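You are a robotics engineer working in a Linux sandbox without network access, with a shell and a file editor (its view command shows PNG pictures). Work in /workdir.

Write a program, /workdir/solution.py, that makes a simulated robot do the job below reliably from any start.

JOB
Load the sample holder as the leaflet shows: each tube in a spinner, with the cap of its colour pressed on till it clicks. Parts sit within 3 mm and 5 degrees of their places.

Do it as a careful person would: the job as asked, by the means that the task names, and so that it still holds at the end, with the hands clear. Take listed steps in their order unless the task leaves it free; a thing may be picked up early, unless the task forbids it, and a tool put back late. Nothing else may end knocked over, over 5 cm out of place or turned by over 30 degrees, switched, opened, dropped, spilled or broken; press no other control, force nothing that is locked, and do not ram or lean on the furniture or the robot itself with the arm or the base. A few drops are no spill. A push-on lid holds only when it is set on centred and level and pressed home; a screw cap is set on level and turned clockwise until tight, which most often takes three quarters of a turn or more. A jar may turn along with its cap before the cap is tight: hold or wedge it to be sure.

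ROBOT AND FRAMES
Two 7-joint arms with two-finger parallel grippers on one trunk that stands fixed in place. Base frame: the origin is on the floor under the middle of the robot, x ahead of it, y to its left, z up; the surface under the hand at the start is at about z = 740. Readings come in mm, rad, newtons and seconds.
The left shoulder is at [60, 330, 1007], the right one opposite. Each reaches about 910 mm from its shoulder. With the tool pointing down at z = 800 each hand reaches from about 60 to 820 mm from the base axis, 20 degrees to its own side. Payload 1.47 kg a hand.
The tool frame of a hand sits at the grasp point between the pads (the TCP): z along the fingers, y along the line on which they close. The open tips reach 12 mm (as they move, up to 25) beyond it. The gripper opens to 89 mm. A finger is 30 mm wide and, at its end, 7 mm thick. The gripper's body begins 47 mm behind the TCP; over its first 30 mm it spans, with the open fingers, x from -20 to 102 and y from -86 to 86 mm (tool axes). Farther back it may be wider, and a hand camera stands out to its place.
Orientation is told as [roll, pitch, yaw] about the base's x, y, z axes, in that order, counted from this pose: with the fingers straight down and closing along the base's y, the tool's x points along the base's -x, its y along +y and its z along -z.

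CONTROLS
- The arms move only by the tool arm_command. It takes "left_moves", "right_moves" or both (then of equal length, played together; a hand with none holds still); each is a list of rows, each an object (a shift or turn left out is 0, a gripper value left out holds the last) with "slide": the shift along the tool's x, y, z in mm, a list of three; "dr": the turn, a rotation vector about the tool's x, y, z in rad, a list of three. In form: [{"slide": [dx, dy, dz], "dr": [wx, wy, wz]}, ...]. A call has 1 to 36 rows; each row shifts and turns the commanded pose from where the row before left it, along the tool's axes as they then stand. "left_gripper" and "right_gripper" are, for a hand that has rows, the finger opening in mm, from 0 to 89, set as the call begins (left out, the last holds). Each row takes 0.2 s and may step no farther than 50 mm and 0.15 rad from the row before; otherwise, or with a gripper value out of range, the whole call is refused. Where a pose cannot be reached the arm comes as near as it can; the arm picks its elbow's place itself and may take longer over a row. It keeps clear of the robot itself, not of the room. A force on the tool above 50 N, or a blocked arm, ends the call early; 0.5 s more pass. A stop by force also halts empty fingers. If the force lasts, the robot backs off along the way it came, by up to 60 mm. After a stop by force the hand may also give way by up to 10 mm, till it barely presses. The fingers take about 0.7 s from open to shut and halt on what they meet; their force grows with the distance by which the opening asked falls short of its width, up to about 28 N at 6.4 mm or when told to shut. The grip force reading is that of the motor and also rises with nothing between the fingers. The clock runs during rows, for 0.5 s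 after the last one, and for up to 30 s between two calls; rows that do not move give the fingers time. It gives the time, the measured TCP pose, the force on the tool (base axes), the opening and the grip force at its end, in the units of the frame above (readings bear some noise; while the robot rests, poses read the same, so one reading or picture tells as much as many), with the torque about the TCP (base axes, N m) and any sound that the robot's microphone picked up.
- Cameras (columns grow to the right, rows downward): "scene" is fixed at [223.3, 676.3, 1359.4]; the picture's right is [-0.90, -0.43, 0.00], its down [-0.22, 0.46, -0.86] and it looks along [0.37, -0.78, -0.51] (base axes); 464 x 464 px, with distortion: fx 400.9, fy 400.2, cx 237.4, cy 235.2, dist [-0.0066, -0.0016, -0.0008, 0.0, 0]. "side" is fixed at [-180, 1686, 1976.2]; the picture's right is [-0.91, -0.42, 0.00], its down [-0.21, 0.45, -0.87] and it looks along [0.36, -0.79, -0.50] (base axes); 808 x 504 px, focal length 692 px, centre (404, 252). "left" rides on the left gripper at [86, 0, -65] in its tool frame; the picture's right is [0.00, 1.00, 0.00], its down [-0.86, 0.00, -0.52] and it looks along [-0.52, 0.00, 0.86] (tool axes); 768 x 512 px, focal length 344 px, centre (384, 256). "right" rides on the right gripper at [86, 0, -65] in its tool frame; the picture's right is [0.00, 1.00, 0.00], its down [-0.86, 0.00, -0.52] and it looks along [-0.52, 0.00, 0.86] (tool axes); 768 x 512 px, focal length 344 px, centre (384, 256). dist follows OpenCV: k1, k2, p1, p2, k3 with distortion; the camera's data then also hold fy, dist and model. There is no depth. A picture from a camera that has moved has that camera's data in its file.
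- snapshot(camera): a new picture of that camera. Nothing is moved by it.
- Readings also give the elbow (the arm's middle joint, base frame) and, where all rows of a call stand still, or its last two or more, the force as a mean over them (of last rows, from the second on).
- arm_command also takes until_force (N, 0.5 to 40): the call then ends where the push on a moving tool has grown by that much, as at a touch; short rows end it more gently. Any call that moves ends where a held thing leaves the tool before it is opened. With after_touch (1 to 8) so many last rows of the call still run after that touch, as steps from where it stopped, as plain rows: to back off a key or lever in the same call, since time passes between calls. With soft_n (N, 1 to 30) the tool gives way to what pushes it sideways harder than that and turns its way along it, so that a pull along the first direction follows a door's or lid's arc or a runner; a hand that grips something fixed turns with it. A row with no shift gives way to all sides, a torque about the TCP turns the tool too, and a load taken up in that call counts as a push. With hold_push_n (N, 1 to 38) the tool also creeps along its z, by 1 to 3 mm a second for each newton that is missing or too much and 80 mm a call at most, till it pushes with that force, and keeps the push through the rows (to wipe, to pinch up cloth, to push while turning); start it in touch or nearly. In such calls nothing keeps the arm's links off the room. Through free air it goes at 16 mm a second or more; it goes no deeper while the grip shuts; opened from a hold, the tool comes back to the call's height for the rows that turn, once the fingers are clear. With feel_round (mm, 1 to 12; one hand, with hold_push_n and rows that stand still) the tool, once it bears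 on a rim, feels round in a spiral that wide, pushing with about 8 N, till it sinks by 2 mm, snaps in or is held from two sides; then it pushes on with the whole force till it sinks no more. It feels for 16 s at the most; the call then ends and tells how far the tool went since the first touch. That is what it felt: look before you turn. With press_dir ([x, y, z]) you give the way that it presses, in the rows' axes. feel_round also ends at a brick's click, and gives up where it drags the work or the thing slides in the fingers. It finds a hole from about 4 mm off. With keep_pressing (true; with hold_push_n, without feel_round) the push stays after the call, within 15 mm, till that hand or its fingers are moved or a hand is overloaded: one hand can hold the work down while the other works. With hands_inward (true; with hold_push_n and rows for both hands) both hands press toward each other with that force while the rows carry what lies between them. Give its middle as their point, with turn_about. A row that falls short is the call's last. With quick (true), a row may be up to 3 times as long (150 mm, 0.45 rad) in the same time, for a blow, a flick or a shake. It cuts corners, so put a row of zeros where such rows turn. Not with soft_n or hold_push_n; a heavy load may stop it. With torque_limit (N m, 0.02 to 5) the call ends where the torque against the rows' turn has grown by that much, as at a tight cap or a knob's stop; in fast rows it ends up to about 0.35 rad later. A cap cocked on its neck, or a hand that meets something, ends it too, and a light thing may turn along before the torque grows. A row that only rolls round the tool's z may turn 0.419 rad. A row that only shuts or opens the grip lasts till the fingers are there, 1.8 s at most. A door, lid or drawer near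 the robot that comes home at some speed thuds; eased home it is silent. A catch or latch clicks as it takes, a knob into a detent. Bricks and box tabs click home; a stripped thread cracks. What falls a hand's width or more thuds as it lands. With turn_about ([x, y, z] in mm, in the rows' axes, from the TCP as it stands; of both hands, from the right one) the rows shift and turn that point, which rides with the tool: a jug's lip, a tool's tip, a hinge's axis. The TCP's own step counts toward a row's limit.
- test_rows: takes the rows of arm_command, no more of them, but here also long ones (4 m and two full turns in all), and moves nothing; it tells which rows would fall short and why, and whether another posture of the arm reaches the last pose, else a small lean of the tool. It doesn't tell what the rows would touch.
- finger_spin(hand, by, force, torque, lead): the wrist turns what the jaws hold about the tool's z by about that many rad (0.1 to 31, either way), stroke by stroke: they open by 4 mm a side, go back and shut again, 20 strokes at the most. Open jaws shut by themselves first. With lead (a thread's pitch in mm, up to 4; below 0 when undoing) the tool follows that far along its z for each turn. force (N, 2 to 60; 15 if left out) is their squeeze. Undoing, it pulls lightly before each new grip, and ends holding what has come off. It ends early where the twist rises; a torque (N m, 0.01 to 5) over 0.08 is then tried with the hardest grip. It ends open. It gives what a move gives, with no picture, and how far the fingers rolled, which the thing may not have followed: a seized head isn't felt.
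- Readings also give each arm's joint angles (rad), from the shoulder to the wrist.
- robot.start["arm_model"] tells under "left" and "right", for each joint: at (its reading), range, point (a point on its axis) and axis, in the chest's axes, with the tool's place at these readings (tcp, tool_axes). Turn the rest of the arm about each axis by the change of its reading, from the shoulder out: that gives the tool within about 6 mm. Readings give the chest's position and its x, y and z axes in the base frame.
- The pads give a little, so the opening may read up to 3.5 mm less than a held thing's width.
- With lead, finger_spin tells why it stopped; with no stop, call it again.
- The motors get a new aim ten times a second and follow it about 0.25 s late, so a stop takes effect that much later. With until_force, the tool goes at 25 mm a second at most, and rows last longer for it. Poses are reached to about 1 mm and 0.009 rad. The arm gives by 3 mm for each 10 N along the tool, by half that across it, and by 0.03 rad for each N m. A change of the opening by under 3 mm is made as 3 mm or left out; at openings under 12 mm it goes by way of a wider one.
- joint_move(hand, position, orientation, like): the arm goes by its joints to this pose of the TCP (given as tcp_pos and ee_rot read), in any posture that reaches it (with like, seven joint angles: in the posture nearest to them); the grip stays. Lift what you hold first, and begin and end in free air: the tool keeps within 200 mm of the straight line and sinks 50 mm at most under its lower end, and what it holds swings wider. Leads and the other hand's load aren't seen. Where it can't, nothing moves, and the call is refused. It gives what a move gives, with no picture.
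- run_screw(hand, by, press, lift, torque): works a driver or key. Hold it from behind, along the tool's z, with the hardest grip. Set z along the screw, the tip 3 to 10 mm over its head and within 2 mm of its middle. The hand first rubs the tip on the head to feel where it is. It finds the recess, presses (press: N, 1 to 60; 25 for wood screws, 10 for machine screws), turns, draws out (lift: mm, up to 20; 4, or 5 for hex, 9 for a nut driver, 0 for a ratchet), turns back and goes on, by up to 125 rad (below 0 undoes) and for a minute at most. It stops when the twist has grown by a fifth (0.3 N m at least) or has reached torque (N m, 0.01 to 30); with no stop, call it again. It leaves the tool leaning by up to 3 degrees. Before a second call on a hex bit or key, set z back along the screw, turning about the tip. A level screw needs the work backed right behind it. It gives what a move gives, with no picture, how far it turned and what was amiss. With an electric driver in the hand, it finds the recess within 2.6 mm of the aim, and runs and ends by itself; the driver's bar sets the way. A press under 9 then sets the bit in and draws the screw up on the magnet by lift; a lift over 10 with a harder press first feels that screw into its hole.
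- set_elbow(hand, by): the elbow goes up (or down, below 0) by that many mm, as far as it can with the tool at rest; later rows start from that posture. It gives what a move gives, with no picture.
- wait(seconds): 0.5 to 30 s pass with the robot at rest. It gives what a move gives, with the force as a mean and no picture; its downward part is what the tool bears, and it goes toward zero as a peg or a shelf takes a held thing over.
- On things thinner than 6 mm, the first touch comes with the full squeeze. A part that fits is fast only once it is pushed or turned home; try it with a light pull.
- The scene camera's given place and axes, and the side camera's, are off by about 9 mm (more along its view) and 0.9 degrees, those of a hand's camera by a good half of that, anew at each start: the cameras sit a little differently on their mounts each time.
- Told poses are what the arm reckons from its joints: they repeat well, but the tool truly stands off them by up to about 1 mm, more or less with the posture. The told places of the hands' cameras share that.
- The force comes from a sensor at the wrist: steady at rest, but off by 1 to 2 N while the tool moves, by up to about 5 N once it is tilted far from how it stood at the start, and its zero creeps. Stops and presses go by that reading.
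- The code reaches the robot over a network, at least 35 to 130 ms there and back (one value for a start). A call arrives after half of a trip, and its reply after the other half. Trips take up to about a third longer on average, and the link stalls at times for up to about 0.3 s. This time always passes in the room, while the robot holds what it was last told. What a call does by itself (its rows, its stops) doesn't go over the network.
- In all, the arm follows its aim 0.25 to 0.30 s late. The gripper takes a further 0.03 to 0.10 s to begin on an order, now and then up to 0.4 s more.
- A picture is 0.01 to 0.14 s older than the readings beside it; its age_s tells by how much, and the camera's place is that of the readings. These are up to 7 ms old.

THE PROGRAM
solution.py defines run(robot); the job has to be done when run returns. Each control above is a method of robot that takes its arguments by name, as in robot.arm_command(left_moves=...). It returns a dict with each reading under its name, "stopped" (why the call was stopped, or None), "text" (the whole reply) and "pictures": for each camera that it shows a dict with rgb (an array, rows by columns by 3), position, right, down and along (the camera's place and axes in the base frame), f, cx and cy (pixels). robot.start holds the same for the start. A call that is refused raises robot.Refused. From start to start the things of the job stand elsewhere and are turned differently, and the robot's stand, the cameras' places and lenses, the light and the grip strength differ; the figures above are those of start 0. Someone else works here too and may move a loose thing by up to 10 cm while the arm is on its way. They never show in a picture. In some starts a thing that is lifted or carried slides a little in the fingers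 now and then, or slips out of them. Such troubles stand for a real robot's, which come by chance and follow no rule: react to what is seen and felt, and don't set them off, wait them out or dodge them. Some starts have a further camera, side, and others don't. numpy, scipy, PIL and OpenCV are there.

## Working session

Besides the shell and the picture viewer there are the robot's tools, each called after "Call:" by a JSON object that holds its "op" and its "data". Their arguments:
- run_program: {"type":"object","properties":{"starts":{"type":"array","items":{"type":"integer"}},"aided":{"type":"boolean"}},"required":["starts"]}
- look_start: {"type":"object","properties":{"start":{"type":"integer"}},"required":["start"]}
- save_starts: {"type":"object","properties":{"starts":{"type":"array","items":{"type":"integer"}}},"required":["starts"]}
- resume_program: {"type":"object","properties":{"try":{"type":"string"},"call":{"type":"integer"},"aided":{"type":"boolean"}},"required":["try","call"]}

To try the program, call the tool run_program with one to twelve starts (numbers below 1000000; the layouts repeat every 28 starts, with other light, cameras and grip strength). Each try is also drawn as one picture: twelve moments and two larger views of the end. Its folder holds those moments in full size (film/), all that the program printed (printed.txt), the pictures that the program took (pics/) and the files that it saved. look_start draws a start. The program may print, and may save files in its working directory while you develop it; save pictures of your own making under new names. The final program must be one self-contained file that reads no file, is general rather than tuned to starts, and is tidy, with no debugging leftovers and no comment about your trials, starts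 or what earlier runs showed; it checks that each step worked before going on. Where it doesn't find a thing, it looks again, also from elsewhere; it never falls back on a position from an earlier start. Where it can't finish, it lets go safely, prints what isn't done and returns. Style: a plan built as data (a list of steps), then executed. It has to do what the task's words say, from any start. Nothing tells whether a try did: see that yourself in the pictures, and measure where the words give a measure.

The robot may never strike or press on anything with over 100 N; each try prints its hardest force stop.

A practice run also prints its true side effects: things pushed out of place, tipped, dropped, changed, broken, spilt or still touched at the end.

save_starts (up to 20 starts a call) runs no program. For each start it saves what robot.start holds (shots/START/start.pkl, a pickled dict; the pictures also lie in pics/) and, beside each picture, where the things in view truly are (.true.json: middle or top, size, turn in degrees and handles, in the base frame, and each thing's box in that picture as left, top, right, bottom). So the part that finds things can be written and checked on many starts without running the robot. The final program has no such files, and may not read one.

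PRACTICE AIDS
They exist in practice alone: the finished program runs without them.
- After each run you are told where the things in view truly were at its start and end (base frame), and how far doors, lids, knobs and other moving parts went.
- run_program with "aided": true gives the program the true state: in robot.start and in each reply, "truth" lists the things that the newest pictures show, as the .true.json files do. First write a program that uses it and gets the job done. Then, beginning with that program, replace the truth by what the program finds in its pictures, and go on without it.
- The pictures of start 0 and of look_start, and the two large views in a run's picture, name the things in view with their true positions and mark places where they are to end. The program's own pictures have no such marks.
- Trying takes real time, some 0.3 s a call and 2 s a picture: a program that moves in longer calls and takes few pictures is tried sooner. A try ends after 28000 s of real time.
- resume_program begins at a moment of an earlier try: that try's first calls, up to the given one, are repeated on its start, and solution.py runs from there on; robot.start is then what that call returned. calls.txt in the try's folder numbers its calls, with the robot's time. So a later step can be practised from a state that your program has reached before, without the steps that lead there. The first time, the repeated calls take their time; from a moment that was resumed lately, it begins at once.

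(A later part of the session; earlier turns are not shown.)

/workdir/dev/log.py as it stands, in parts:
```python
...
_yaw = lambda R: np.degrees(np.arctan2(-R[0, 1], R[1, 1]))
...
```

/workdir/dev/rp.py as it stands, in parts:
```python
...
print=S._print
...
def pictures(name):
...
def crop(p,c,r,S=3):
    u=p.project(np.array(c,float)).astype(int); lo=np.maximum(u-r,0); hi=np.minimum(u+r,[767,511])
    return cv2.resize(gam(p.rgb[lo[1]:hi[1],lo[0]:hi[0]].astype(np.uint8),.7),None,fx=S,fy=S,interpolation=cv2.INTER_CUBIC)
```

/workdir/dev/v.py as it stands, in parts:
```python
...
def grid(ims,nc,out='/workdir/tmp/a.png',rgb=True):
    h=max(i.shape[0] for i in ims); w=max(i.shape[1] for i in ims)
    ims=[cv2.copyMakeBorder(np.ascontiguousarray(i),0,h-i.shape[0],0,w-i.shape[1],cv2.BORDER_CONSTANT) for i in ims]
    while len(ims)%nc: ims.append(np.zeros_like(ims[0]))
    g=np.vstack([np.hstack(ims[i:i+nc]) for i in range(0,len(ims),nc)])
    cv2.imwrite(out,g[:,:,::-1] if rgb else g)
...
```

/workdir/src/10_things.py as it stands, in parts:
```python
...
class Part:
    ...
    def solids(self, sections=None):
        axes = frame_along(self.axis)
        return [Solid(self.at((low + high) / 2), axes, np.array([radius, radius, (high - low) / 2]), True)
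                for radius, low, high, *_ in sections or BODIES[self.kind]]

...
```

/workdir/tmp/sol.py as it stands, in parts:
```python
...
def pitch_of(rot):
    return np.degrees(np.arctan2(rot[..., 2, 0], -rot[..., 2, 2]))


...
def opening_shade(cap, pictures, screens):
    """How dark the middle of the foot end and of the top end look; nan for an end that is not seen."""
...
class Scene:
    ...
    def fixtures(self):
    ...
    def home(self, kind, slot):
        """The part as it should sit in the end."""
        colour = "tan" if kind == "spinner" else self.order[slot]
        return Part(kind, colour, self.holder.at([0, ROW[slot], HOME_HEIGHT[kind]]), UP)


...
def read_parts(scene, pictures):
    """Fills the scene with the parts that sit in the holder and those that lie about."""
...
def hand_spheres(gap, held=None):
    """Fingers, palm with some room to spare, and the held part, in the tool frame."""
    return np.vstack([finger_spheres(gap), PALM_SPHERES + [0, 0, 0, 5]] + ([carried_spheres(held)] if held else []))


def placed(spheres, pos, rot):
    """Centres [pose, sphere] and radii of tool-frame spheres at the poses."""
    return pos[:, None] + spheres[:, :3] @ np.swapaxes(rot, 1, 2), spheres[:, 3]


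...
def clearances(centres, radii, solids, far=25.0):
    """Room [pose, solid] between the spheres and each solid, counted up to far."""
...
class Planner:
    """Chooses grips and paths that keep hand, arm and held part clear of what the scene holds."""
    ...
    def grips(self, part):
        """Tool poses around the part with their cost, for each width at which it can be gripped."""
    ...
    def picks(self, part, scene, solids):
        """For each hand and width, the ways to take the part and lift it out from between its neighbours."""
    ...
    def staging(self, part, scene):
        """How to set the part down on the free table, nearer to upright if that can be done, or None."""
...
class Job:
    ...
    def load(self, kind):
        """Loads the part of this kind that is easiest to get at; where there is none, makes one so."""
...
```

```bash
cd /workdir; cat > dev/brief.sh <<'E'
#!/bin/bash
for d in "$@"; do echo "== $d"; grep -E "TAKE|STAGE|PRINT|held|seated|search|SURVEY|REFUSED| ! " $d/log.txt | grep -vE "snap|it sank" | awk '/TAKE/{sub(/TAKE /,""); printf "\n%s", $0; next} /  held/{printf " | %s", substr($0,index($0,"dt"),17); next} /search/{printf " | S"; next} /seated/{printf " | %s", substr($0,15,25); next} {printf "\n%s",$0}' | tr -s ' ' | tr -d "'" | cut -c1-200; echo; done
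E
chmod +x dev/brief.sh; dev/brief.sh runs/016_*
```

```text
== runs/016_start0

 37 SURVEY loaded loose [rt734,240, yt632,262, bt785,230, gt683,251, ts742,-19, ts580,126, ts513,-102, ts577,-90, rc609,-289, yc458,-244, bc742,-121, gc741,-175t180]
 37 STAGE to [ 400. -135. 753.] t110
 37 green cap [ 741. -175. 748.] t180 r 3.8 w15 y-0 p-15 -> y-30 p55 | dt0.0 t109.8 m0.7
 94 SURVEY loaded loose [rt735,240, yt633,262, bt786,230, gt684,251, ts743,-19, ts580,126, ts513,-102, ts577,-90, rc609,-289, yc458,-244, bc742,-121, gc415,-144t89]
 94 STAGE to [460. 150. 750.] t19
 94 green cap [ 415. -144. 747.] t89 l 2.7 w15 y-32 p-15 -> y58 p55 | dt0.0 t19.7 m0.78
 114 spinner [ 513. -102. 767.] t0 l 0.3 w25 y-165 p-15 -> y-150 p-15 | dt0.1 t0.4 m0.75 | [0.34 0.33 0.71] t1.1 err
 136 spinner [577. -90. 767.] t0 l 0.3 w25 y-60 p-15 -> y-45 p-15 | dt0.1 t0.6 m0.76 | [0.17 0.38 1.31] t0.9 err
 160 spinner [580. 126. 768.] t0 r 0.3 w25 y15 p-15 -> y0 p-15 | dt0.1 t0.2 m0.71 | [-0.22 -0.92 2.03] t0.8 
 187 spinner [743. -19. 768.] t0 r 0.7 w25 y45 p-15 -> y60 p-15 | dt1.2 t1.3 m0.85 | S | [-0.03 -1.05 1.85] t1.7 
 214 yellow tube [633. 262. 841.] t0 l 0.5 w10 y-150 p-15 -> y-90 p-15 | dt0.0 t0.4 m0.83 | [ 0.3 0.16 -0.16] t0.3 
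 244 green tube [684. 251. 841.] t0 l 0.6 w10 y-30 p-25 -> y-60 p-25 | dt0.2 t0.3 m0.87 | [-0.05 -0.21 -0.7 ] t0.7 
 268 red tube [735. 240. 841.] t0 l 0.2 w10 y-30 p-15 -> y-45 p-15 | dt0.1 t0.4 m0.83 | [-0.11 -0.09 -0.19] t0.4 
 293 blue tube [786. 230. 841.] t0 l 0.6 w10 y15 p-25 -> y-0 p-25 | dt0.5 t0.5 m0.76 | [-0.1 -0.12 -1.02] t0.4 
 323 yellow cap [ 458. -244. 748.] t1 l 0.8 w15 y-105 p-15 -> y-60 p-14 | dt0.0 t0.3 m0.69 | [0.28 0.42 0.99] t0.1 err
 352 green cap [463. 154. 748.] t0 r 0.7 w15 y135 p-15 -> y90 p-15 | dt0.0 t0.5 m0.52 | [ 0.5 -1.31 1.79] t0.1 
 381 red cap [ 609. -289. 748.] t0 r 1.2 w15 y-165 p-25 -> y15 p-25 | dt0.0 t0.4 m0.53 | [-0.04 -1.11 1.67] t0.1 
 407 blue cap [ 742. -121. 748.] t0 r 0.5 w15 y45 p-15 -> y60 p-15 | dt0.0 t0.5 m0.59 | [ 0. -1.19 1.24] t0.1 
 474 SURVEY loaded s0:0.7 t0:1.2 c0:0.9 s1:0.9 t1:1.1 c1:0.7 s2:0.6 t2:0.8 c2:0.6 s3:0.5 t3:0.7 c3:0.6 loose []
 476 PRINT done

== runs/016_start14

 37 SURVEY loaded loose [rt646,137, yt545,115, bt697,148, gt596,126, ts724,-169, ts558,-153t90, ts549,-50t91, ts453,-174t90, rc456,-131, yc534,-93, bc460,-285, gc588,-208]
 37 STAGE to [400. 135. 768.] t1
 37 spinner [549. -50. 752.] t91 l 2.4 w25 y-1 p-35 -> y44 p55 | dt11.4 t10.9 m0.9
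 57 STAGE to [430. -15. 753.] t90
 57 spinner [ 453. -174. 752.] t90 r 6.2 w25 y-167 p-15 -> y-167 p-15 | dt0.0 t89.5 m0.76
 114 SURVEY loaded loose [rt647,137, yt545,116, bt697,148, gt596,126, ts724,-169, ts558,-153t90, ts428,-17t90, ts403,138, rc457,-131, yc534,-93, bc460,-286, gc588,-208]
 114 STAGE to [430. 15. 768.] t0
 114 spinner [428. -17. 752.] t90 l 2.2 w25 y13 p-35 -> y73 p55 | dt11.6 t12.0 m0.9
 174 SURVEY loaded loose [rt647,137, yt545,116, bt697,148, gt596,126, ts724,-169, ts558,-153t90, ts432,21, ts403,139, rc457,-132, yc534,-93, bc460,-285, gc588,-208]
 174 STAGE to [475. 255. 768.] t0
 174 spinner [ 558. -153. 752.] t90 l 5.9 w25 y-172 p55 -> y173 p-35 | dt1.9 t2.2 m0.61 
 197 spinner [403. 139. 767.] t0 l 0.5 w25 y135 p-15 -> y60 p-15
 208 ! joint_move thud stopped (left hand): the held thing left the tool; the commanded pose is now the measured one
 208 PRINT load spinner 1 of 4: the spinner slipped out of the fingers
 247 SURVEY loaded loose [rt646,137, yt545,115, bt697,148, gt596,126, ts724,-169, ts432,20, ts474,255, ts507,189t91, rc457,-131, yc534,-93, bc460,-285, gc588,-208]
 247 spinner [432. 20. 767.] t0 l 0.5 w25 y135 p-15 -> y60 p-15 | dt0.1 t0.2 m0.81 | [ 0.84 -0.32 0.55] t0.9 
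 271 spinner [474. 255. 768.] t0 r 0.5 w25 y90 p-15 -> y60 p-15 | dt0.1 t0.3 m0.83 | [ 0.04 -0.23 1.02] t1.0 
 299 spinner [ 724. -169. 768.] t0 r 0.3 w25 y-15 p-15 -> y-0 p-15 | dt0.2 t0.5 m0.70 | [-0.12 -0.63 1.01] t1.1 
 325 STAGE to [400. 135. 768.] t1
 325 spinner [507. 189. 753.] t91 l 1.8 w25 y-121 p-35 -> y44 p55 | dt13.1 t13.6 m0.8
 384 SURVEY loaded s0:0.9 s1:0.6 s2:0.6 loose [rt647,138, yt545,116, bt697,148, gt596,126, ts403,140, rc457,-132, yc534,-93, bc460,-285, gc588,-208]
 384 spinner [403. 140. 767.] t1 r 0.5 w25 y-165 p-15 -> y150 p-14 | dt0.2 t0.8 m0.72 | [ 0.07 -0.15 0.59] t1.0 
 410 yellow tube [545. 116. 841.] t0 r 0.3 w10 y75 p-15 -> y60 p-15 | dt0.0 t0.2 m0.77 | [-0.12 0.03 -0.15] t0.3 
 432 green tube [596. 126. 841.] t0 r 0.3 w10 y15 p-15 -> y-15 p-15 | dt0.2 t0.4 m0.72 | [ 0.38 -0.6 -0.08] t1.0 
 461 red tube [647. 138. 841.] t0 l 0.3 w10 y15 p-15 -> y0 p-15 | dt0.1 t0.4 m0.77 | [ 0.2 0.21 -0.31] t0.5 
 490 blue tube [697. 148. 841.] t0 l 0.6 w10 y-0 p-25 -> y-15 p-25 | dt0.2 t0.0 m0.84 | [ 0.39 -0. -0.45] t0.8 
 513 red cap [ 457. -132. 748.] t1 l 0.7 w15 y-150 p-15 -> y-90 p-15 | dt0.0 t0.3 m0.80 | [0.01 0.55 1.01] t0.3 err
 541 blue cap [ 460. -285. 747.] t0 r 0.8 w15 y-180 p-15 -> y105 p-15 | dt0.0 t0.5 m0.73 | [ 0.07 -0.59 1.25] t0.2 
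 571 yellow cap [534. -93. 747.] t1 l 0.6 w15 y-0 p-15 -> y-0 p-15 | dt0.0 t0.1 m0.64 | [ 0.08 -0.06 0.34] t0.3 
 598 green cap [ 588. -208. 747.] t0 r 2.4 w15 y90 p-25 -> y90 p-25 | dt0.0 t0.3 m0.75 | [-0.3 -0.36 0.88] t0.0 
 667 SURVEY loaded s0:0.7 t0:1.1 s1:1.0 t1:0.9 s2:0.8 t2:0.7 s3:0.2 t3:0.9 loose []
 667 PRINT load cap 1 of 4: no cap that the hands can reach is in view
 705 SURVEY loaded s0:0.8 t0:1.3 s1:1.0 t1:1.3 s2:1.1 t2:1.2 s3:0.6 t3:1.2 loose []
 705 PRINT load cap 1 of 4: no cap that the hands can reach is in view
 743 SURVEY loaded s0:0.9 t0:1.4 s1:1.2 t1:1.5 s2:1.0 t2:0.9 s3:0.6 t3:1.1 loose []
 743 PRINT load cap 1 of 4: no cap that the hands can reach is in view
 781 SURVEY loaded s0:0.6 t0:1.0 s1:0.9 t1:1.0 s2:1.0 t2:1.0 s3:0.9 t3:1.0 loose []
 781 PRINT load cap 1 of 4: no cap that the hands can reach is in view
 819 SURVEY loaded s0:0.8 t0:1.2 s1:1.1 t1:1.2 s2:1.2 t2:1.3 s3:0.8 t3:1.3 loose []
 819 PRINT load cap 1 of 4: no cap that the hands can reach is in view
 857 SURVEY loaded s0:0.9 t0:1.3 s1:1.2 t1:1.6 s2:1.1 t2:1.2 s3:0.7 t3:1.2 loose []
 857 PRINT load cap 1 of 4: no cap that the hands can reach is in view
 895 SURVEY loaded s0:0.7 t0:1.4 s1:1.0 t1:1.3 s2:1.0 t2:1.0 s3:1.0 t3:1.3 loose []
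 895 PRINT load cap 1 of 4: no cap that the hands can reach is in view
 933 SURVEY loaded s0:0.6 t0:1.1 s1:0.9 t1:1.2 s2:0.8 t2:0.8 s3:0.4 t3:1.0 loose []
 935 PRINT not done: load cap 1 of 4

== runs/016_start27

 37 SURVEY loaded loose [rt695,268, yt592,255, bt747,275, gt643,262, ts726,101, ts746,-94t91, ts714,-20, ts607,70, rc698,-13, yc640,-288, bc556,-271t91, gc582,-91]
 37 STAGE to [ 400. -135. 750.] t21
 37 blue cap [ 556. -271. 748.] t91 r 2.3 w15 y-104 p15 -> y-149 p-55 | dt0.0 t21.5 m0.89
 93 SURVEY loaded loose [rt695,269, yt592,255, bt747,275, gt643,262, ts727,101, ts746,-94t92, ts714,-20, ts607,70, rc699,-13, yc641,-289, bc436,-121t180, gc582,-91]
 93 STAGE to [ 400. -135. 752.] t110
 93 blue cap [ 436. -121. 747.] t180 r 3.6 w15 y90 p55 -> y180 p-15 | dt0.0 t109.6 m0.6
 151 SURVEY loaded loose [rt695,268, yt592,255, bt747,275, gt644,262, ts727,101, ts746,-94t91, ts714,-20, ts607,70, rc698,-13, yc641,-288, bc408,-135t91, gc582,-90]
 151 STAGE to [475. 135. 750.] t21
 151 blue cap [ 408. -135. 747.] t91 l 2.7 w15 y-0 p-15 -> y75 p55 | dt0.0 t20.8 m0.77
 170 STAGE to [ 400. -135. 753.] t91
 170 spinner [746. -94. 753.] t91 r 7.0 w25 y63 p-25 -> y-177 p-25 | dt11.1 t101.6 m0.
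 229 SURVEY loaded loose [rt695,268, yt592,255, bt747,275, gt643,262, ts727,101, ts397,-137t89, ts714,-20, ts607,70, rc698,-13, yc641,-289, bc475,139, gc582,-91]
 229 STAGE to [430. 30. 768.] t1
 229 spinner [ 397. -137. 752.] t89 l 2.3 w25 y3 p-35 -> y18 p55 | dt8.1 t8.6 m0.88 
 249 spinner [432. 31. 768.] t1 l 0.4 w25 y150 p-15 -> y-150 p-14 | dt0.2 t0.8 m0.72 | [ 0.89 -0.09 -0.06] t1.3 
 275 spinner [607. 70. 780.] t0 r 2.0 w25 y-0 p-15 -> y-0 p-15 | dt0.2 t0.5 m0.63 | [-0.43 -1.15 -0.27] t1.7 
 298 spinner [714. -20. 767.] t0 r 0.3 w25 y-0 p-15 -> y-0 p-15 | dt0.2 t0.2 m0.82 | [-0.56 -1.11 -0.04] t2.2 
 322 spinner [727. 101. 768.] t0 l 0.8 w25 y-45 p-15 -> y-60 p-15 | dt0.1 t0.5 m0.79 | [1.15 1.18 0.23] t0.6 err
 349 yellow tube [592. 255. 841.] t1 l 0.5 w10 y-180 p-15 -> y-90 p-14 | dt0.1 t0.3 m0.79 | [ 0.3 0.36 -0.44] t0.3 
 375 green tube [643. 262. 841.] t1 l 0.7 w10 y15 p-15 -> y-15 p-16 | dt0.1 t0.5 m0.82 | [ 0.56 0.27 -0.38] t0.9 
 402 red tube [695. 268. 841.] t0 l 0.2 w10 y-30 p-15 -> y-45 p-15 | dt0.0 t0.5 m0.72 | [ 0.15 -0.05 -0.27] t0.6 
 430 blue tube [747. 275. 841.] t0 l 0.3 w10 y-30 p-15 -> y-60 p-15 | dt0.2 t0.3 m0.83 | [ 0.59 0.49 -0.77] t0.7 
 452 blue cap [475. 139. 748.] t0 r 0.7 w15 y135 p-15 -> y75 p-15 | dt0.0 t0.3 m0.77 | [-0.18 -0.63 1.04] t0.0 
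 481 green cap [582. -91. 747.] t1 l 0.8 w15 y45 p-15 -> y-0 p-14 | dt0.0 t0.9 m0.70 | [0.4 0.67 0.33] t0.1 err
 512 yellow cap [ 641. -289. 747.] t0 r 0.9 w15 y-180 p-15 -> y60 p-15 | dt0.0 t0.2 m0.78 | [-0.15 -1.37 -0.01] t0.1 
 540 PRINT load cap 4 of 4: no cap that the hands can reach is in view
 580 SURVEY loaded s0:0.4 t0:1.4 s1:0.2 t1:0.8 s2:0.2 t2:0.4 s3:0.6 t3:0.5 loose [rc699,-12]
 580 PRINT load cap 1 of 4: no cap that the hands can reach is in view
 618 SURVEY loaded s0:0.5 t0:0.9 s1:0.7 t1:0.6 c1:0.8 s2:0.6 t2:0.7 c2:1.7 s3:0.7 t3:0.5 loose [rc699,-13]
 618 PRINT load cap 3 of 4: no cap that the hands can reach is in view
 656 SURVEY loaded s0:0.5 t0:1.5 s1:0.5 t1:0.3 c1:0.8 s2:0.4 t2:0.7 s3:0.7 t3:0.3 loose [rc699,-12]
 656 PRINT load cap 2 of 4: no cap that the hands can reach is in view
 694 SURVEY loaded s0:0.6 t0:1.5 s1:0.3 t1:0.3 s2:0.5 t2:0.5 c2:1.6 s3:0.8 t3:0.3 loose [rc699,-13]
 694 PRINT load cap 2 of 4: no cap that the hands can reach is in view
 732 SURVEY loaded s0:0.4 t0:1.1 s1:0.9 t1:0.6 c1:1.1 s2:0.7 t2:0.7 s3:0.5 t3:0.5 loose [rc699,-12]
 732 PRINT load cap 2 of 4: no cap that the hands can reach is in view
 770 SURVEY loaded s0:0.3 t0:1.2 s1:0.9 t1:0.4 c1:0.8 s2:0.5 t2:0.7 s3:0.7 t3:0.4 loose [rc699,-13]
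 770 PRINT load cap 2 of 4: no cap that the hands can reach is in view
 808 SURVEY loaded s0:0.4 t0:1.3 s1:0.3 t1:0.8 s2:0.3 t2:0.4 s3:0.5 t3:0.4 loose [rc699,-12]
 808 PRINT load cap 1 of 4: no cap that the hands can reach is in view
 846 SURVEY loaded s0:1.0 t0:1.6 s1:0.5 t1:0.8 c1:0.6 s2:0.2 t2:0.6 s3:0.7 t3:1.0 loose [rc698,-13]
 846 PRINT load cap 2 of 4: no cap that the hands can reach is in view
 884 SURVEY loaded s0:0.2 t0:1.2 s1:0.7 t1:0.2 c1:1.0 s2:0.4 t2:0.9 s3:0.7 t3:0.4 loose [rc699,-12]
 884 PRINT load cap 2 of 4: no cap that the hands can reach is in view
 922 SURVEY loaded s0:0.4 t0:1.4 s1:0.5 t1:0.3 c1:0.7 s2:0.5 t2:0.4 c2:1.6 s3:0.8 t3:0.2 loose [rc699,-13]
 922 PRINT load cap 3 of 4: no cap that the hands can reach is in view
 960 SURVEY loaded s0:0.3 t0:1.1 s1:0.8 t1:0.4 c1:1.0 s2:0.6 t2:0.8 s3:0.7 t3:0.6 loose [rc698,-12]
 960 PRINT load cap 2 of 4: no cap that the hands can reach is in view
 998 SURVEY loaded s0:0.3 t0:1.1 s1:0.7 t1:0.5 c1:1.0 s2:0.7 t2:0.9 c2:1.9 s3:0.8 t3:0.3 loose [rc699,-12]
 998 PRINT load cap 3 of 4: no cap that the hands can reach is in view
1036 SURVEY loaded s0:0.4 t0:1.5 s1:0.5 t1:0.7 s2:0.5 t2:0.7 s3:1.0 t3:0.2 loose [rc698,-12]
1036 PRINT load cap 1 of 4: no cap that the hands can reach is in view
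1074 SURVEY loaded s0:0.5 t0:1.3 s1:0.5 t1:0.2 c1:0.8 s2:0.5 t2:0.7 s3:0.6 t3:0.5 loose [rc699,-13]
1076 PRINT not done: load cap 2 of 4

== runs/016_start3

 37 SURVEY loaded loose [rt672,264, yt568,262, bt723,264, gt620,263, ts721,-93, ts729,20, ts562,41, ts737,-148, rc585,-86, yc487,-254, bc657,-106, gc763,-231t92]
 37 STAGE to [ 445. -120. 748.] t92
 37 green cap [ 763. -231. 748.] t92 r 9.9 w15 y19 p-15 -> y-176 p-15
 45 PRINT bring out what the spinners would hem in: the fingers met something on the way to the green cap
 87 SURVEY loaded loose [rt672,263, yt568,262, bt723,265, gt620,263, ts729,20, ts721,-93, ts562,41, ts737,-148, rc585,-86, yc487,-254, bc657,-106, gc763,-231t91]
 87 STAGE to [ 445. -120. 748.] t91
 87 green cap [ 763. -231. 748.] t91 r 10.1 w15 y20 p-15 -> y-175 p-15 | dt0.0 t90.9 m0.67
 146 SURVEY loaded loose [rt672,263, yt568,262, bt724,264, gt620,262, ts721,-93, ts729,20, ts562,41, ts737,-148, rc584,-86, yc487,-254, bc656,-106, gc446,-121t90]
 146 STAGE to [460. 135. 750.] t20
 146 green cap [ 446. -121. 748.] t90 l 2.6 w15 y5 p-15 -> y80 p55 | dt0.0 t20.3 m0.72
 165 spinner [562. 41. 768.] t0 l 0.3 w25 y165 p-15 -> y-150 p-15 | dt0.1 t0.4 m0.82 | [ 0.85 -0.22 -0.27] t1.4 
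 190 spinner [721. -93. 768.] t0 r 0.2 w25 y45 p-15 -> y60 p-15 | dt0.1 t0.3 m0.83 | [ 0.73 -0.87 1.42] t1.0 
 213 spinner [729. 20. 768.] t0 l 0.3 w25 y-0 p-15 -> y-0 p-15 | dt0.1 t0.5 m0.79 | [-0.08 -0.01 -0.16] t0.4 
 237 spinner [ 737. -148. 768.] t0 r 0.3 w25 y-15 p-15 -> y-0 p-15 | dt0.1 t0.7 m0.72 | [0.02 0.01 1.45] t0.3 err
 263 yellow tube [568. 262. 841.] t0 l 0.5 w10 y-180 p-15 -> y-90 p-15 | dt0.6 t0.3 m0.91 | [-0.55 0.01 -0.1 ] t1.1 
 292 green tube [620. 262. 841.] t0 l 0.8 w10 y-120 p-25 -> y-75 p-25 | dt0.5 t0.7 m0.91 | [ 0.11 -0.25 -1.19] t0.8 
 319 red tube [672. 263. 841.] t0 l 0.2 w10 y-30 p-15 -> y-45 p-15 | dt0.4 t0.1 m0.84 | [ 0.34 0.07 -0.64] t0.7 
 346 blue tube [724. 264. 841.] t0 l 0.3 w10 y15 p-15 -> y0 p-15 | dt0.1 t0.0 m0.74 | [ 0.13 0.16 -0.87] t0.7 
 373 green cap [460. 139. 748.] t0 r 0.7 w15 y150 p-15 -> y105 p-15 | dt0.0 t0.2 m0.68 | [ 0.38 -0.69 1.32] t0.1 
 401 yellow cap [ 487. -254. 748.] t1 l 0.8 w15 y-90 p-15 -> y-45 p-15 | dt0.0 t0.4 m0.60 | [ 0.67 0.52 -0.19] t0.0 
 438 red cap [584. -86. 748.] t1 l 0.5 w15 y15 p0 -> y30 p0 | dt0.0 t0.1 m0.62 | [ 0.6 -0.42 0.78] t0.0 
 481 blue cap [ 656. -106. 748.] t0 r 0.7 w15 y90 p-15 -> y75 p-15 | dt0.0 t0.3 m0.82 | [ 0.23 -0.77 1.79] t0.1 
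 548 SURVEY loaded s0:0.9 t0:0.6 c0:1.2 s1:0.7 t1:0.5 s2:0.8 t2:0.5 s3:0.9 t3:0.6 loose []
 548 PRINT load cap 2 of 4: no cap that the hands can reach is in view
 586 SURVEY loaded s0:1.0 t0:0.6 c0:1.2 s1:1.0 t1:0.3 s2:0.9 t2:0.7 s3:0.8 t3:0.6 loose []
 586 PRINT load cap 2 of 4: no cap that the hands can reach is in view
 624 SURVEY loaded s0:1.0 t0:0.5 c0:1.2 s1:0.3 t1:0.2 c1:1.0 s2:0.8 t2:0.6 s3:0.8 t3:0.6 loose []
 624 PRINT load cap 3 of 4: no cap that the hands can reach is in view
 662 SURVEY loaded s0:0.7 t0:0.8 s1:0.8 t1:0.5 s2:0.8 t2:0.6 s3:0.9 t3:0.8 loose []
 662 PRINT load cap 1 of 4: no cap that the hands can reach is in view
 700 SURVEY loaded s0:1.0 t0:0.6 s1:0.8 t1:0.3 s2:1.0 t2:0.8 s3:0.9 t3:0.8 loose []
 700 PRINT load cap 1 of 4: no cap that the hands can reach is in view
 738 SURVEY loaded s0:0.8 t0:0.5 c0:1.2 s1:0.5 t1:0.3 s2:0.8 t2:0.5 s3:0.9 t3:0.5 loose []
 738 PRINT load cap 2 of 4: no cap that the hands can reach is in view
 776 SURVEY loaded s0:1.0 t0:0.7 c0:1.2 s1:0.7 t1:0.5 s2:0.8 t2:0.6 s3:0.8 t3:0.7 loose []
 776 PRINT load cap 2 of 4: no cap that the hands can reach is in view
 814 SURVEY loaded s0:0.8 t0:1.0 c0:1.2 s1:0.8 t1:0.5 s2:0.8 t2:0.6 s3:0.8 t3:0.7 loose []
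 814 PRINT load cap 2 of 4: no cap that the hands can reach is in view
 852 SURVEY loaded s0:0.6 t0:0.7 c0:1.3 s1:0.6 t1:0.5 s2:0.8 t2:0.5 s3:1.0 t3:0.7 loose []
 852 PRINT load cap 2 of 4: no cap that the hands can reach is in view
 890 SURVEY loaded s0:1.0 t0:0.7 c0:1.2 s1:0.7 t1:0.3 s2:0.9 t2:0.5 s3:0.9 t3:0.7 c3:0.4 loose []
 890 PRINT load cap 3 of 4: no cap that the hands can reach is in view
 928 SURVEY loaded s0:0.7 t0:0.6 s1:0.8 t1:0.5 s2:0.8 t2:0.7 s3:0.7 t3:0.7 loose []
 928 PRINT load cap 1 of 4: no cap that the hands can reach is in view
 966 SURVEY loaded s0:0.9 t0:0.6 c0:1.2 s1:0.6 t1:0.3 c1:1.0 s2:0.8 t2:0.6 s3:0.8 t3:0.6 loose []
 966 PRINT load cap 3 of 4: no cap that the hands can reach is in view
1004 SURVEY loaded s0:0.9 t0:0.6 c0:1.2 s1:0.8 t1:0.5 s2:0.8 t2:0.6 s3:1.0 t3:0.7 loose []
1004 PRINT load cap 2 of 4: no cap that the hands can reach is in view
1042 SURVEY loaded s0:0.9 t0:0.7 c0:1.2 s1:0.8 t1:0.4 s2:0.9 t2:0.7 s3:0.9 t3:0.9 loose []
1044 PRINT not done: load cap 2 of 4
```

```bash
cd /workdir && sed -n 2,14p runs/016_start27/log.txt | cut -c1-130; sed -n 3,6p runs/016_start3/log.txt | cut -c1-130; grep -E "held" runs/016_start14/log.txt | head -4; cd dev; cat > u7.py <<'E'
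from rp import *
P,sc=pictures('016_start27'); ks=[k for k in P if 37<k<60]; print(ks)
ims=[crop(P[ks[0]],[556,-271,747],45,4)]+[crop(P[k],P[k].tcp+15*P[k].tool[:,2],60,3) for k in ks[1:3]]+[crop(P[ks[3]],[410,-135,747],90,2)]
first=list(P.values())[:16]; read_parts(sc,first); c=[p for p in sc.loose if str(p)=='blue cap'][0]; print(c.axis,opening_shade(c,first,sc.fixtures()))
P,sc=pictures('016_start14'); ks=[k for k in P if 37<k<58]
ims+=[crop(P[k],P[k].tcp+15*P[k].tool[:,2],90,2) for k in ks[1:3]]
P,sc=pictures('016_start3'); ks=[k for k in P if 37<k<100]
ims+=[crop(P[k],[763,-231,748],180,1) for k in (ks[0],ks[-1])]
grid(ims,4)
E
python3 u7.py
```

```text
  37 STAGE to [ 400. -135.  750.] t21
  37 TAKE blue cap [ 556. -271.  748.] t91 r 2.3 w15 y-104 p15 -> y-149 p-55
  42   settle [0.25 0.73 0.  ] m0.97 err [-0.4 -0.5  0.7] tt 89
  44   feel 60 4.0N False pos [ 553.8 -281.1  769.5] F [0.3 0.  0.1] gap 22.7
  46   grip [-0.26 -0.39  0.02] t91.5 m0.85 err [-0.7 -0.9 -1.3] tt 89
  50   held [ 0.24 -0.   -1.22] dt0.0 t21.5 m0.89 err [-0.4 -0.2 -0.3] tt 19
  51   feel 52 4.0N True foot z -163.3 F [ 0.  -0.3  0.5] gap 14.9
  54   settle [-1.4  -1.04  0.  ] m0.08 err [-35.6 -14.2   0.5] tt 180
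  93 SURVEY loaded  loose ['rt695,269', 'yt592,255', 'bt747,275', 'gt643,262', 'ts727,101', 'ts746,-94t92', 'ts714,-20', 'ts607,70
  93 STAGE to [ 400. -135.  752.] t110
  93 TAKE blue cap [ 436. -121.  747.] t180 r 3.6 w15 y90 p55 -> y180 p-15
  99   settle [ 0.63 -1.19  0.03] m0.93 err [ 0.2 -1.5  0.5] tt 180
 101   feel 60 4.0N False pos [ 435.7 -111.7  767.9] F [ 0.2 -0.1  1. ] gap 22.4
  37 TAKE green cap [ 763. -231.  748.] t92 r 9.9 w15 y19 p-15 -> y-176 p-15
  43   settle [ 0.83 -0.63  0.  ] m0.92 err [-0.1  0.3  0.7] tt 90
  45   feel 60 4.0N True pos [ 768.8 -229.6  774.3] F [ 0.2 -0.1  0.3] gap 22.7
  45 PRINT bring out what the spinners would hem in: the fingers met something on the way to the green cap
  52   held [-3.16 -3.13 -1.74] dt11.4 t10.9 m0.95 err [-3.1 -3.  -2.1] tt 0
  70   held [ 0.   -0.04 -0.08] dt0.0 t89.5 m0.76 err [ 0.6 -0.4  0.6] tt 90
 129   held [-1.56 -4.8  -2.13] dt11.6 t12.0 m0.96 err [-1.9 -5.6 -1.4] tt 0
 192   held [ 1.17 -0.15 -0.54] dt1.9 t2.2 m0.61 err [ 0.6 -0.1 -0.7] tt 0
[42, 46, 50, 54]
[-0.25 -0.97 -0.02] [np.float64(0.6241466240635651), nan]
```

View /workdir/tmp/a.png

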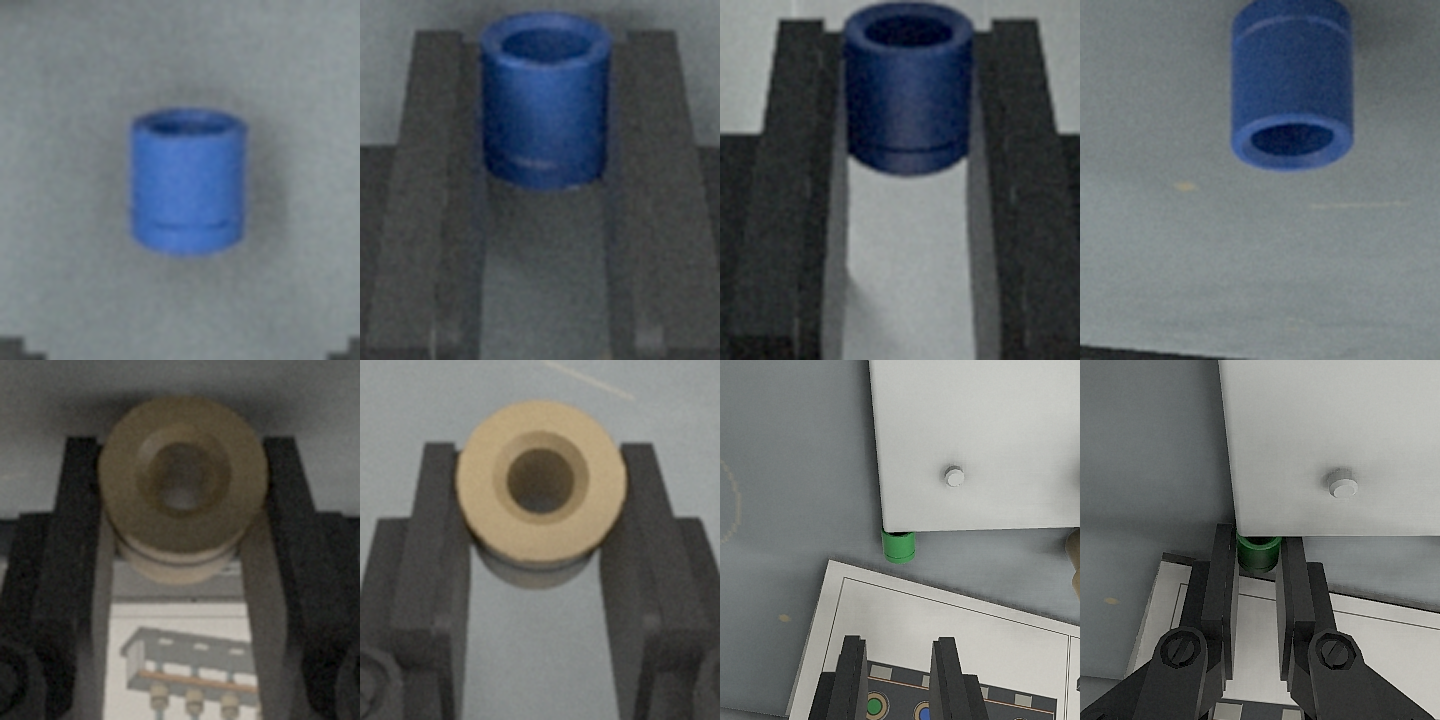

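```bash
cd /workdir/dev && cat > u8.py <<'E'
from rp import *
st=pickle.load(open('/workdir/shots/27/start.pkl','rb')); PL=Planner(st); sc=pickle.load(open('/workdir/tmp/scene27.pkl','rb'))
cap=[p for p in sc.loose if str(p)=='red cap'][0]; print(cap.foot,sc.holder.origin,sc.leaflet.origin)
sc.loose=[cap]+[p for p in sc.loose if p.kind=='tube']
for full in (0,4):
    sc.loaded={('spinner',s):sc.home('spinner',s) for s in range(full)}
    sol=sc.solids(without=[cap])
    for w,pos,rot,cost in PL.grips(cap):
        room=clearances(*placed(hand_spheres(w+8),pos,rot),sol); b=np.argsort(-room.min(1))[:6]
        print(full,[(int(S._yaw(rot[i])),int(pitch_of(rot[i])),round(float(room[i].min()),1),int(room[i].argmin()),round(float(cost[i]),1)) for i in b])
    for h,w,stops in PL.picks(cap,sc,sol): print(h,[(round(float(c),1),int(S._yaw(s.rot)),int(pitch_of(s.rot))) for c,s in stops[:6]])
    print(PL.staging(cap,sc))
E
python3 u8.py | cut -c1-400
```

```text
[699.4  -13.04 739.48] [645.9   40.39 740.  ] [776. -72. 740.]
0 [(-180, 0, 7.5, 0, 1.2), (0, 0, 6.0, 3, 1.2), (0, 15, 4.6, 0, 2.2), (0, 35, 4.1, 0, 2.1), (0, 25, 4.0, 0, 2.9), (-15, 35, 3.8, 0, 3.3)]
left [(7.0, -180, 15), (7.2, -180, 15)]
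right [(7.0, -180, 15), (7.2, -180, 15)]
Carry(cost=np.float64(7.5655538868173755), hand='left', width=15.0, pick=Stop(pos=array([705.39, -13.  , 769.46]), rot=array([[ 0.97,  0.  ,  0.26],
       [ 0.  , -1.  ,  0.  ],
       [ 0.26, -0.  , -0.97]]), lift=array([ 0.,  0., 60.]), posture=array([ 0.52,  0.91,  0.  ,  1.16, -0.17,  0.86,  0.62])), place=Stop(pos=array([475.  , 141.12, 770.1 ]), rot=array([[ 0.  ,  1.  ,  0.  ],
       [ 0.97, -0.  ,  0.26],
       [ 0.26, -0.  , -0.97]]), lift=array([ 0.,  0., 60.]), posture=array([ 0.52,  0.24,  0.  ,  2.15, -0.29,  0.9 ,  2.29])), result=Part(kind='cap', colour='red', foot=array([475.04, 135.12, 740.13]), axis=array([-0.01, -0.02,  1.  ])))
4 [(0, 35, 4.1, 0, 2.1), (0, 25, 4.0, 0, 2.9), (-15, 35, 3.8, 0, 3.3), (15, 35, 3.7, 0, 3.3), (0, 15, 3.5, 26, 2.2), (0, 35, 3.5, 18, 3.3)]
left []
right []
None
```

```bash
cd /workdir && ls && cat build.sh && wc -l src/*.py
```

```text
build.sh
dev
pics
runs
shots
solution.py
src
start0
tmp
#!/bin/bash
# ./build.sh -> solution.py with dev logging; ./build.sh final -> clean
cd /workdir; cat src/*.py > tmp/sol.py
if [ "$1" = final ]; then cp tmp/sol.py solution.py; else cat tmp/sol.py dev/log.py > solution.py; fi
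cat tmp/sol.py dev/log.py > tmp/soldev.py; python3 -c "import ast;ast.parse(open('solution.py').read())"
   57 src/00_head.py
  183 src/10_things.py
  162 src/20_picture.py
   94 src/22_calib.py
  152 src/24_find.py
   57 src/26_scene.py
   85 src/28_watch.py
   79 src/30_kin.py
  309 src/40_plan.py
  121 src/50_arms.py
  340 src/60_job.py
 1639 total
```

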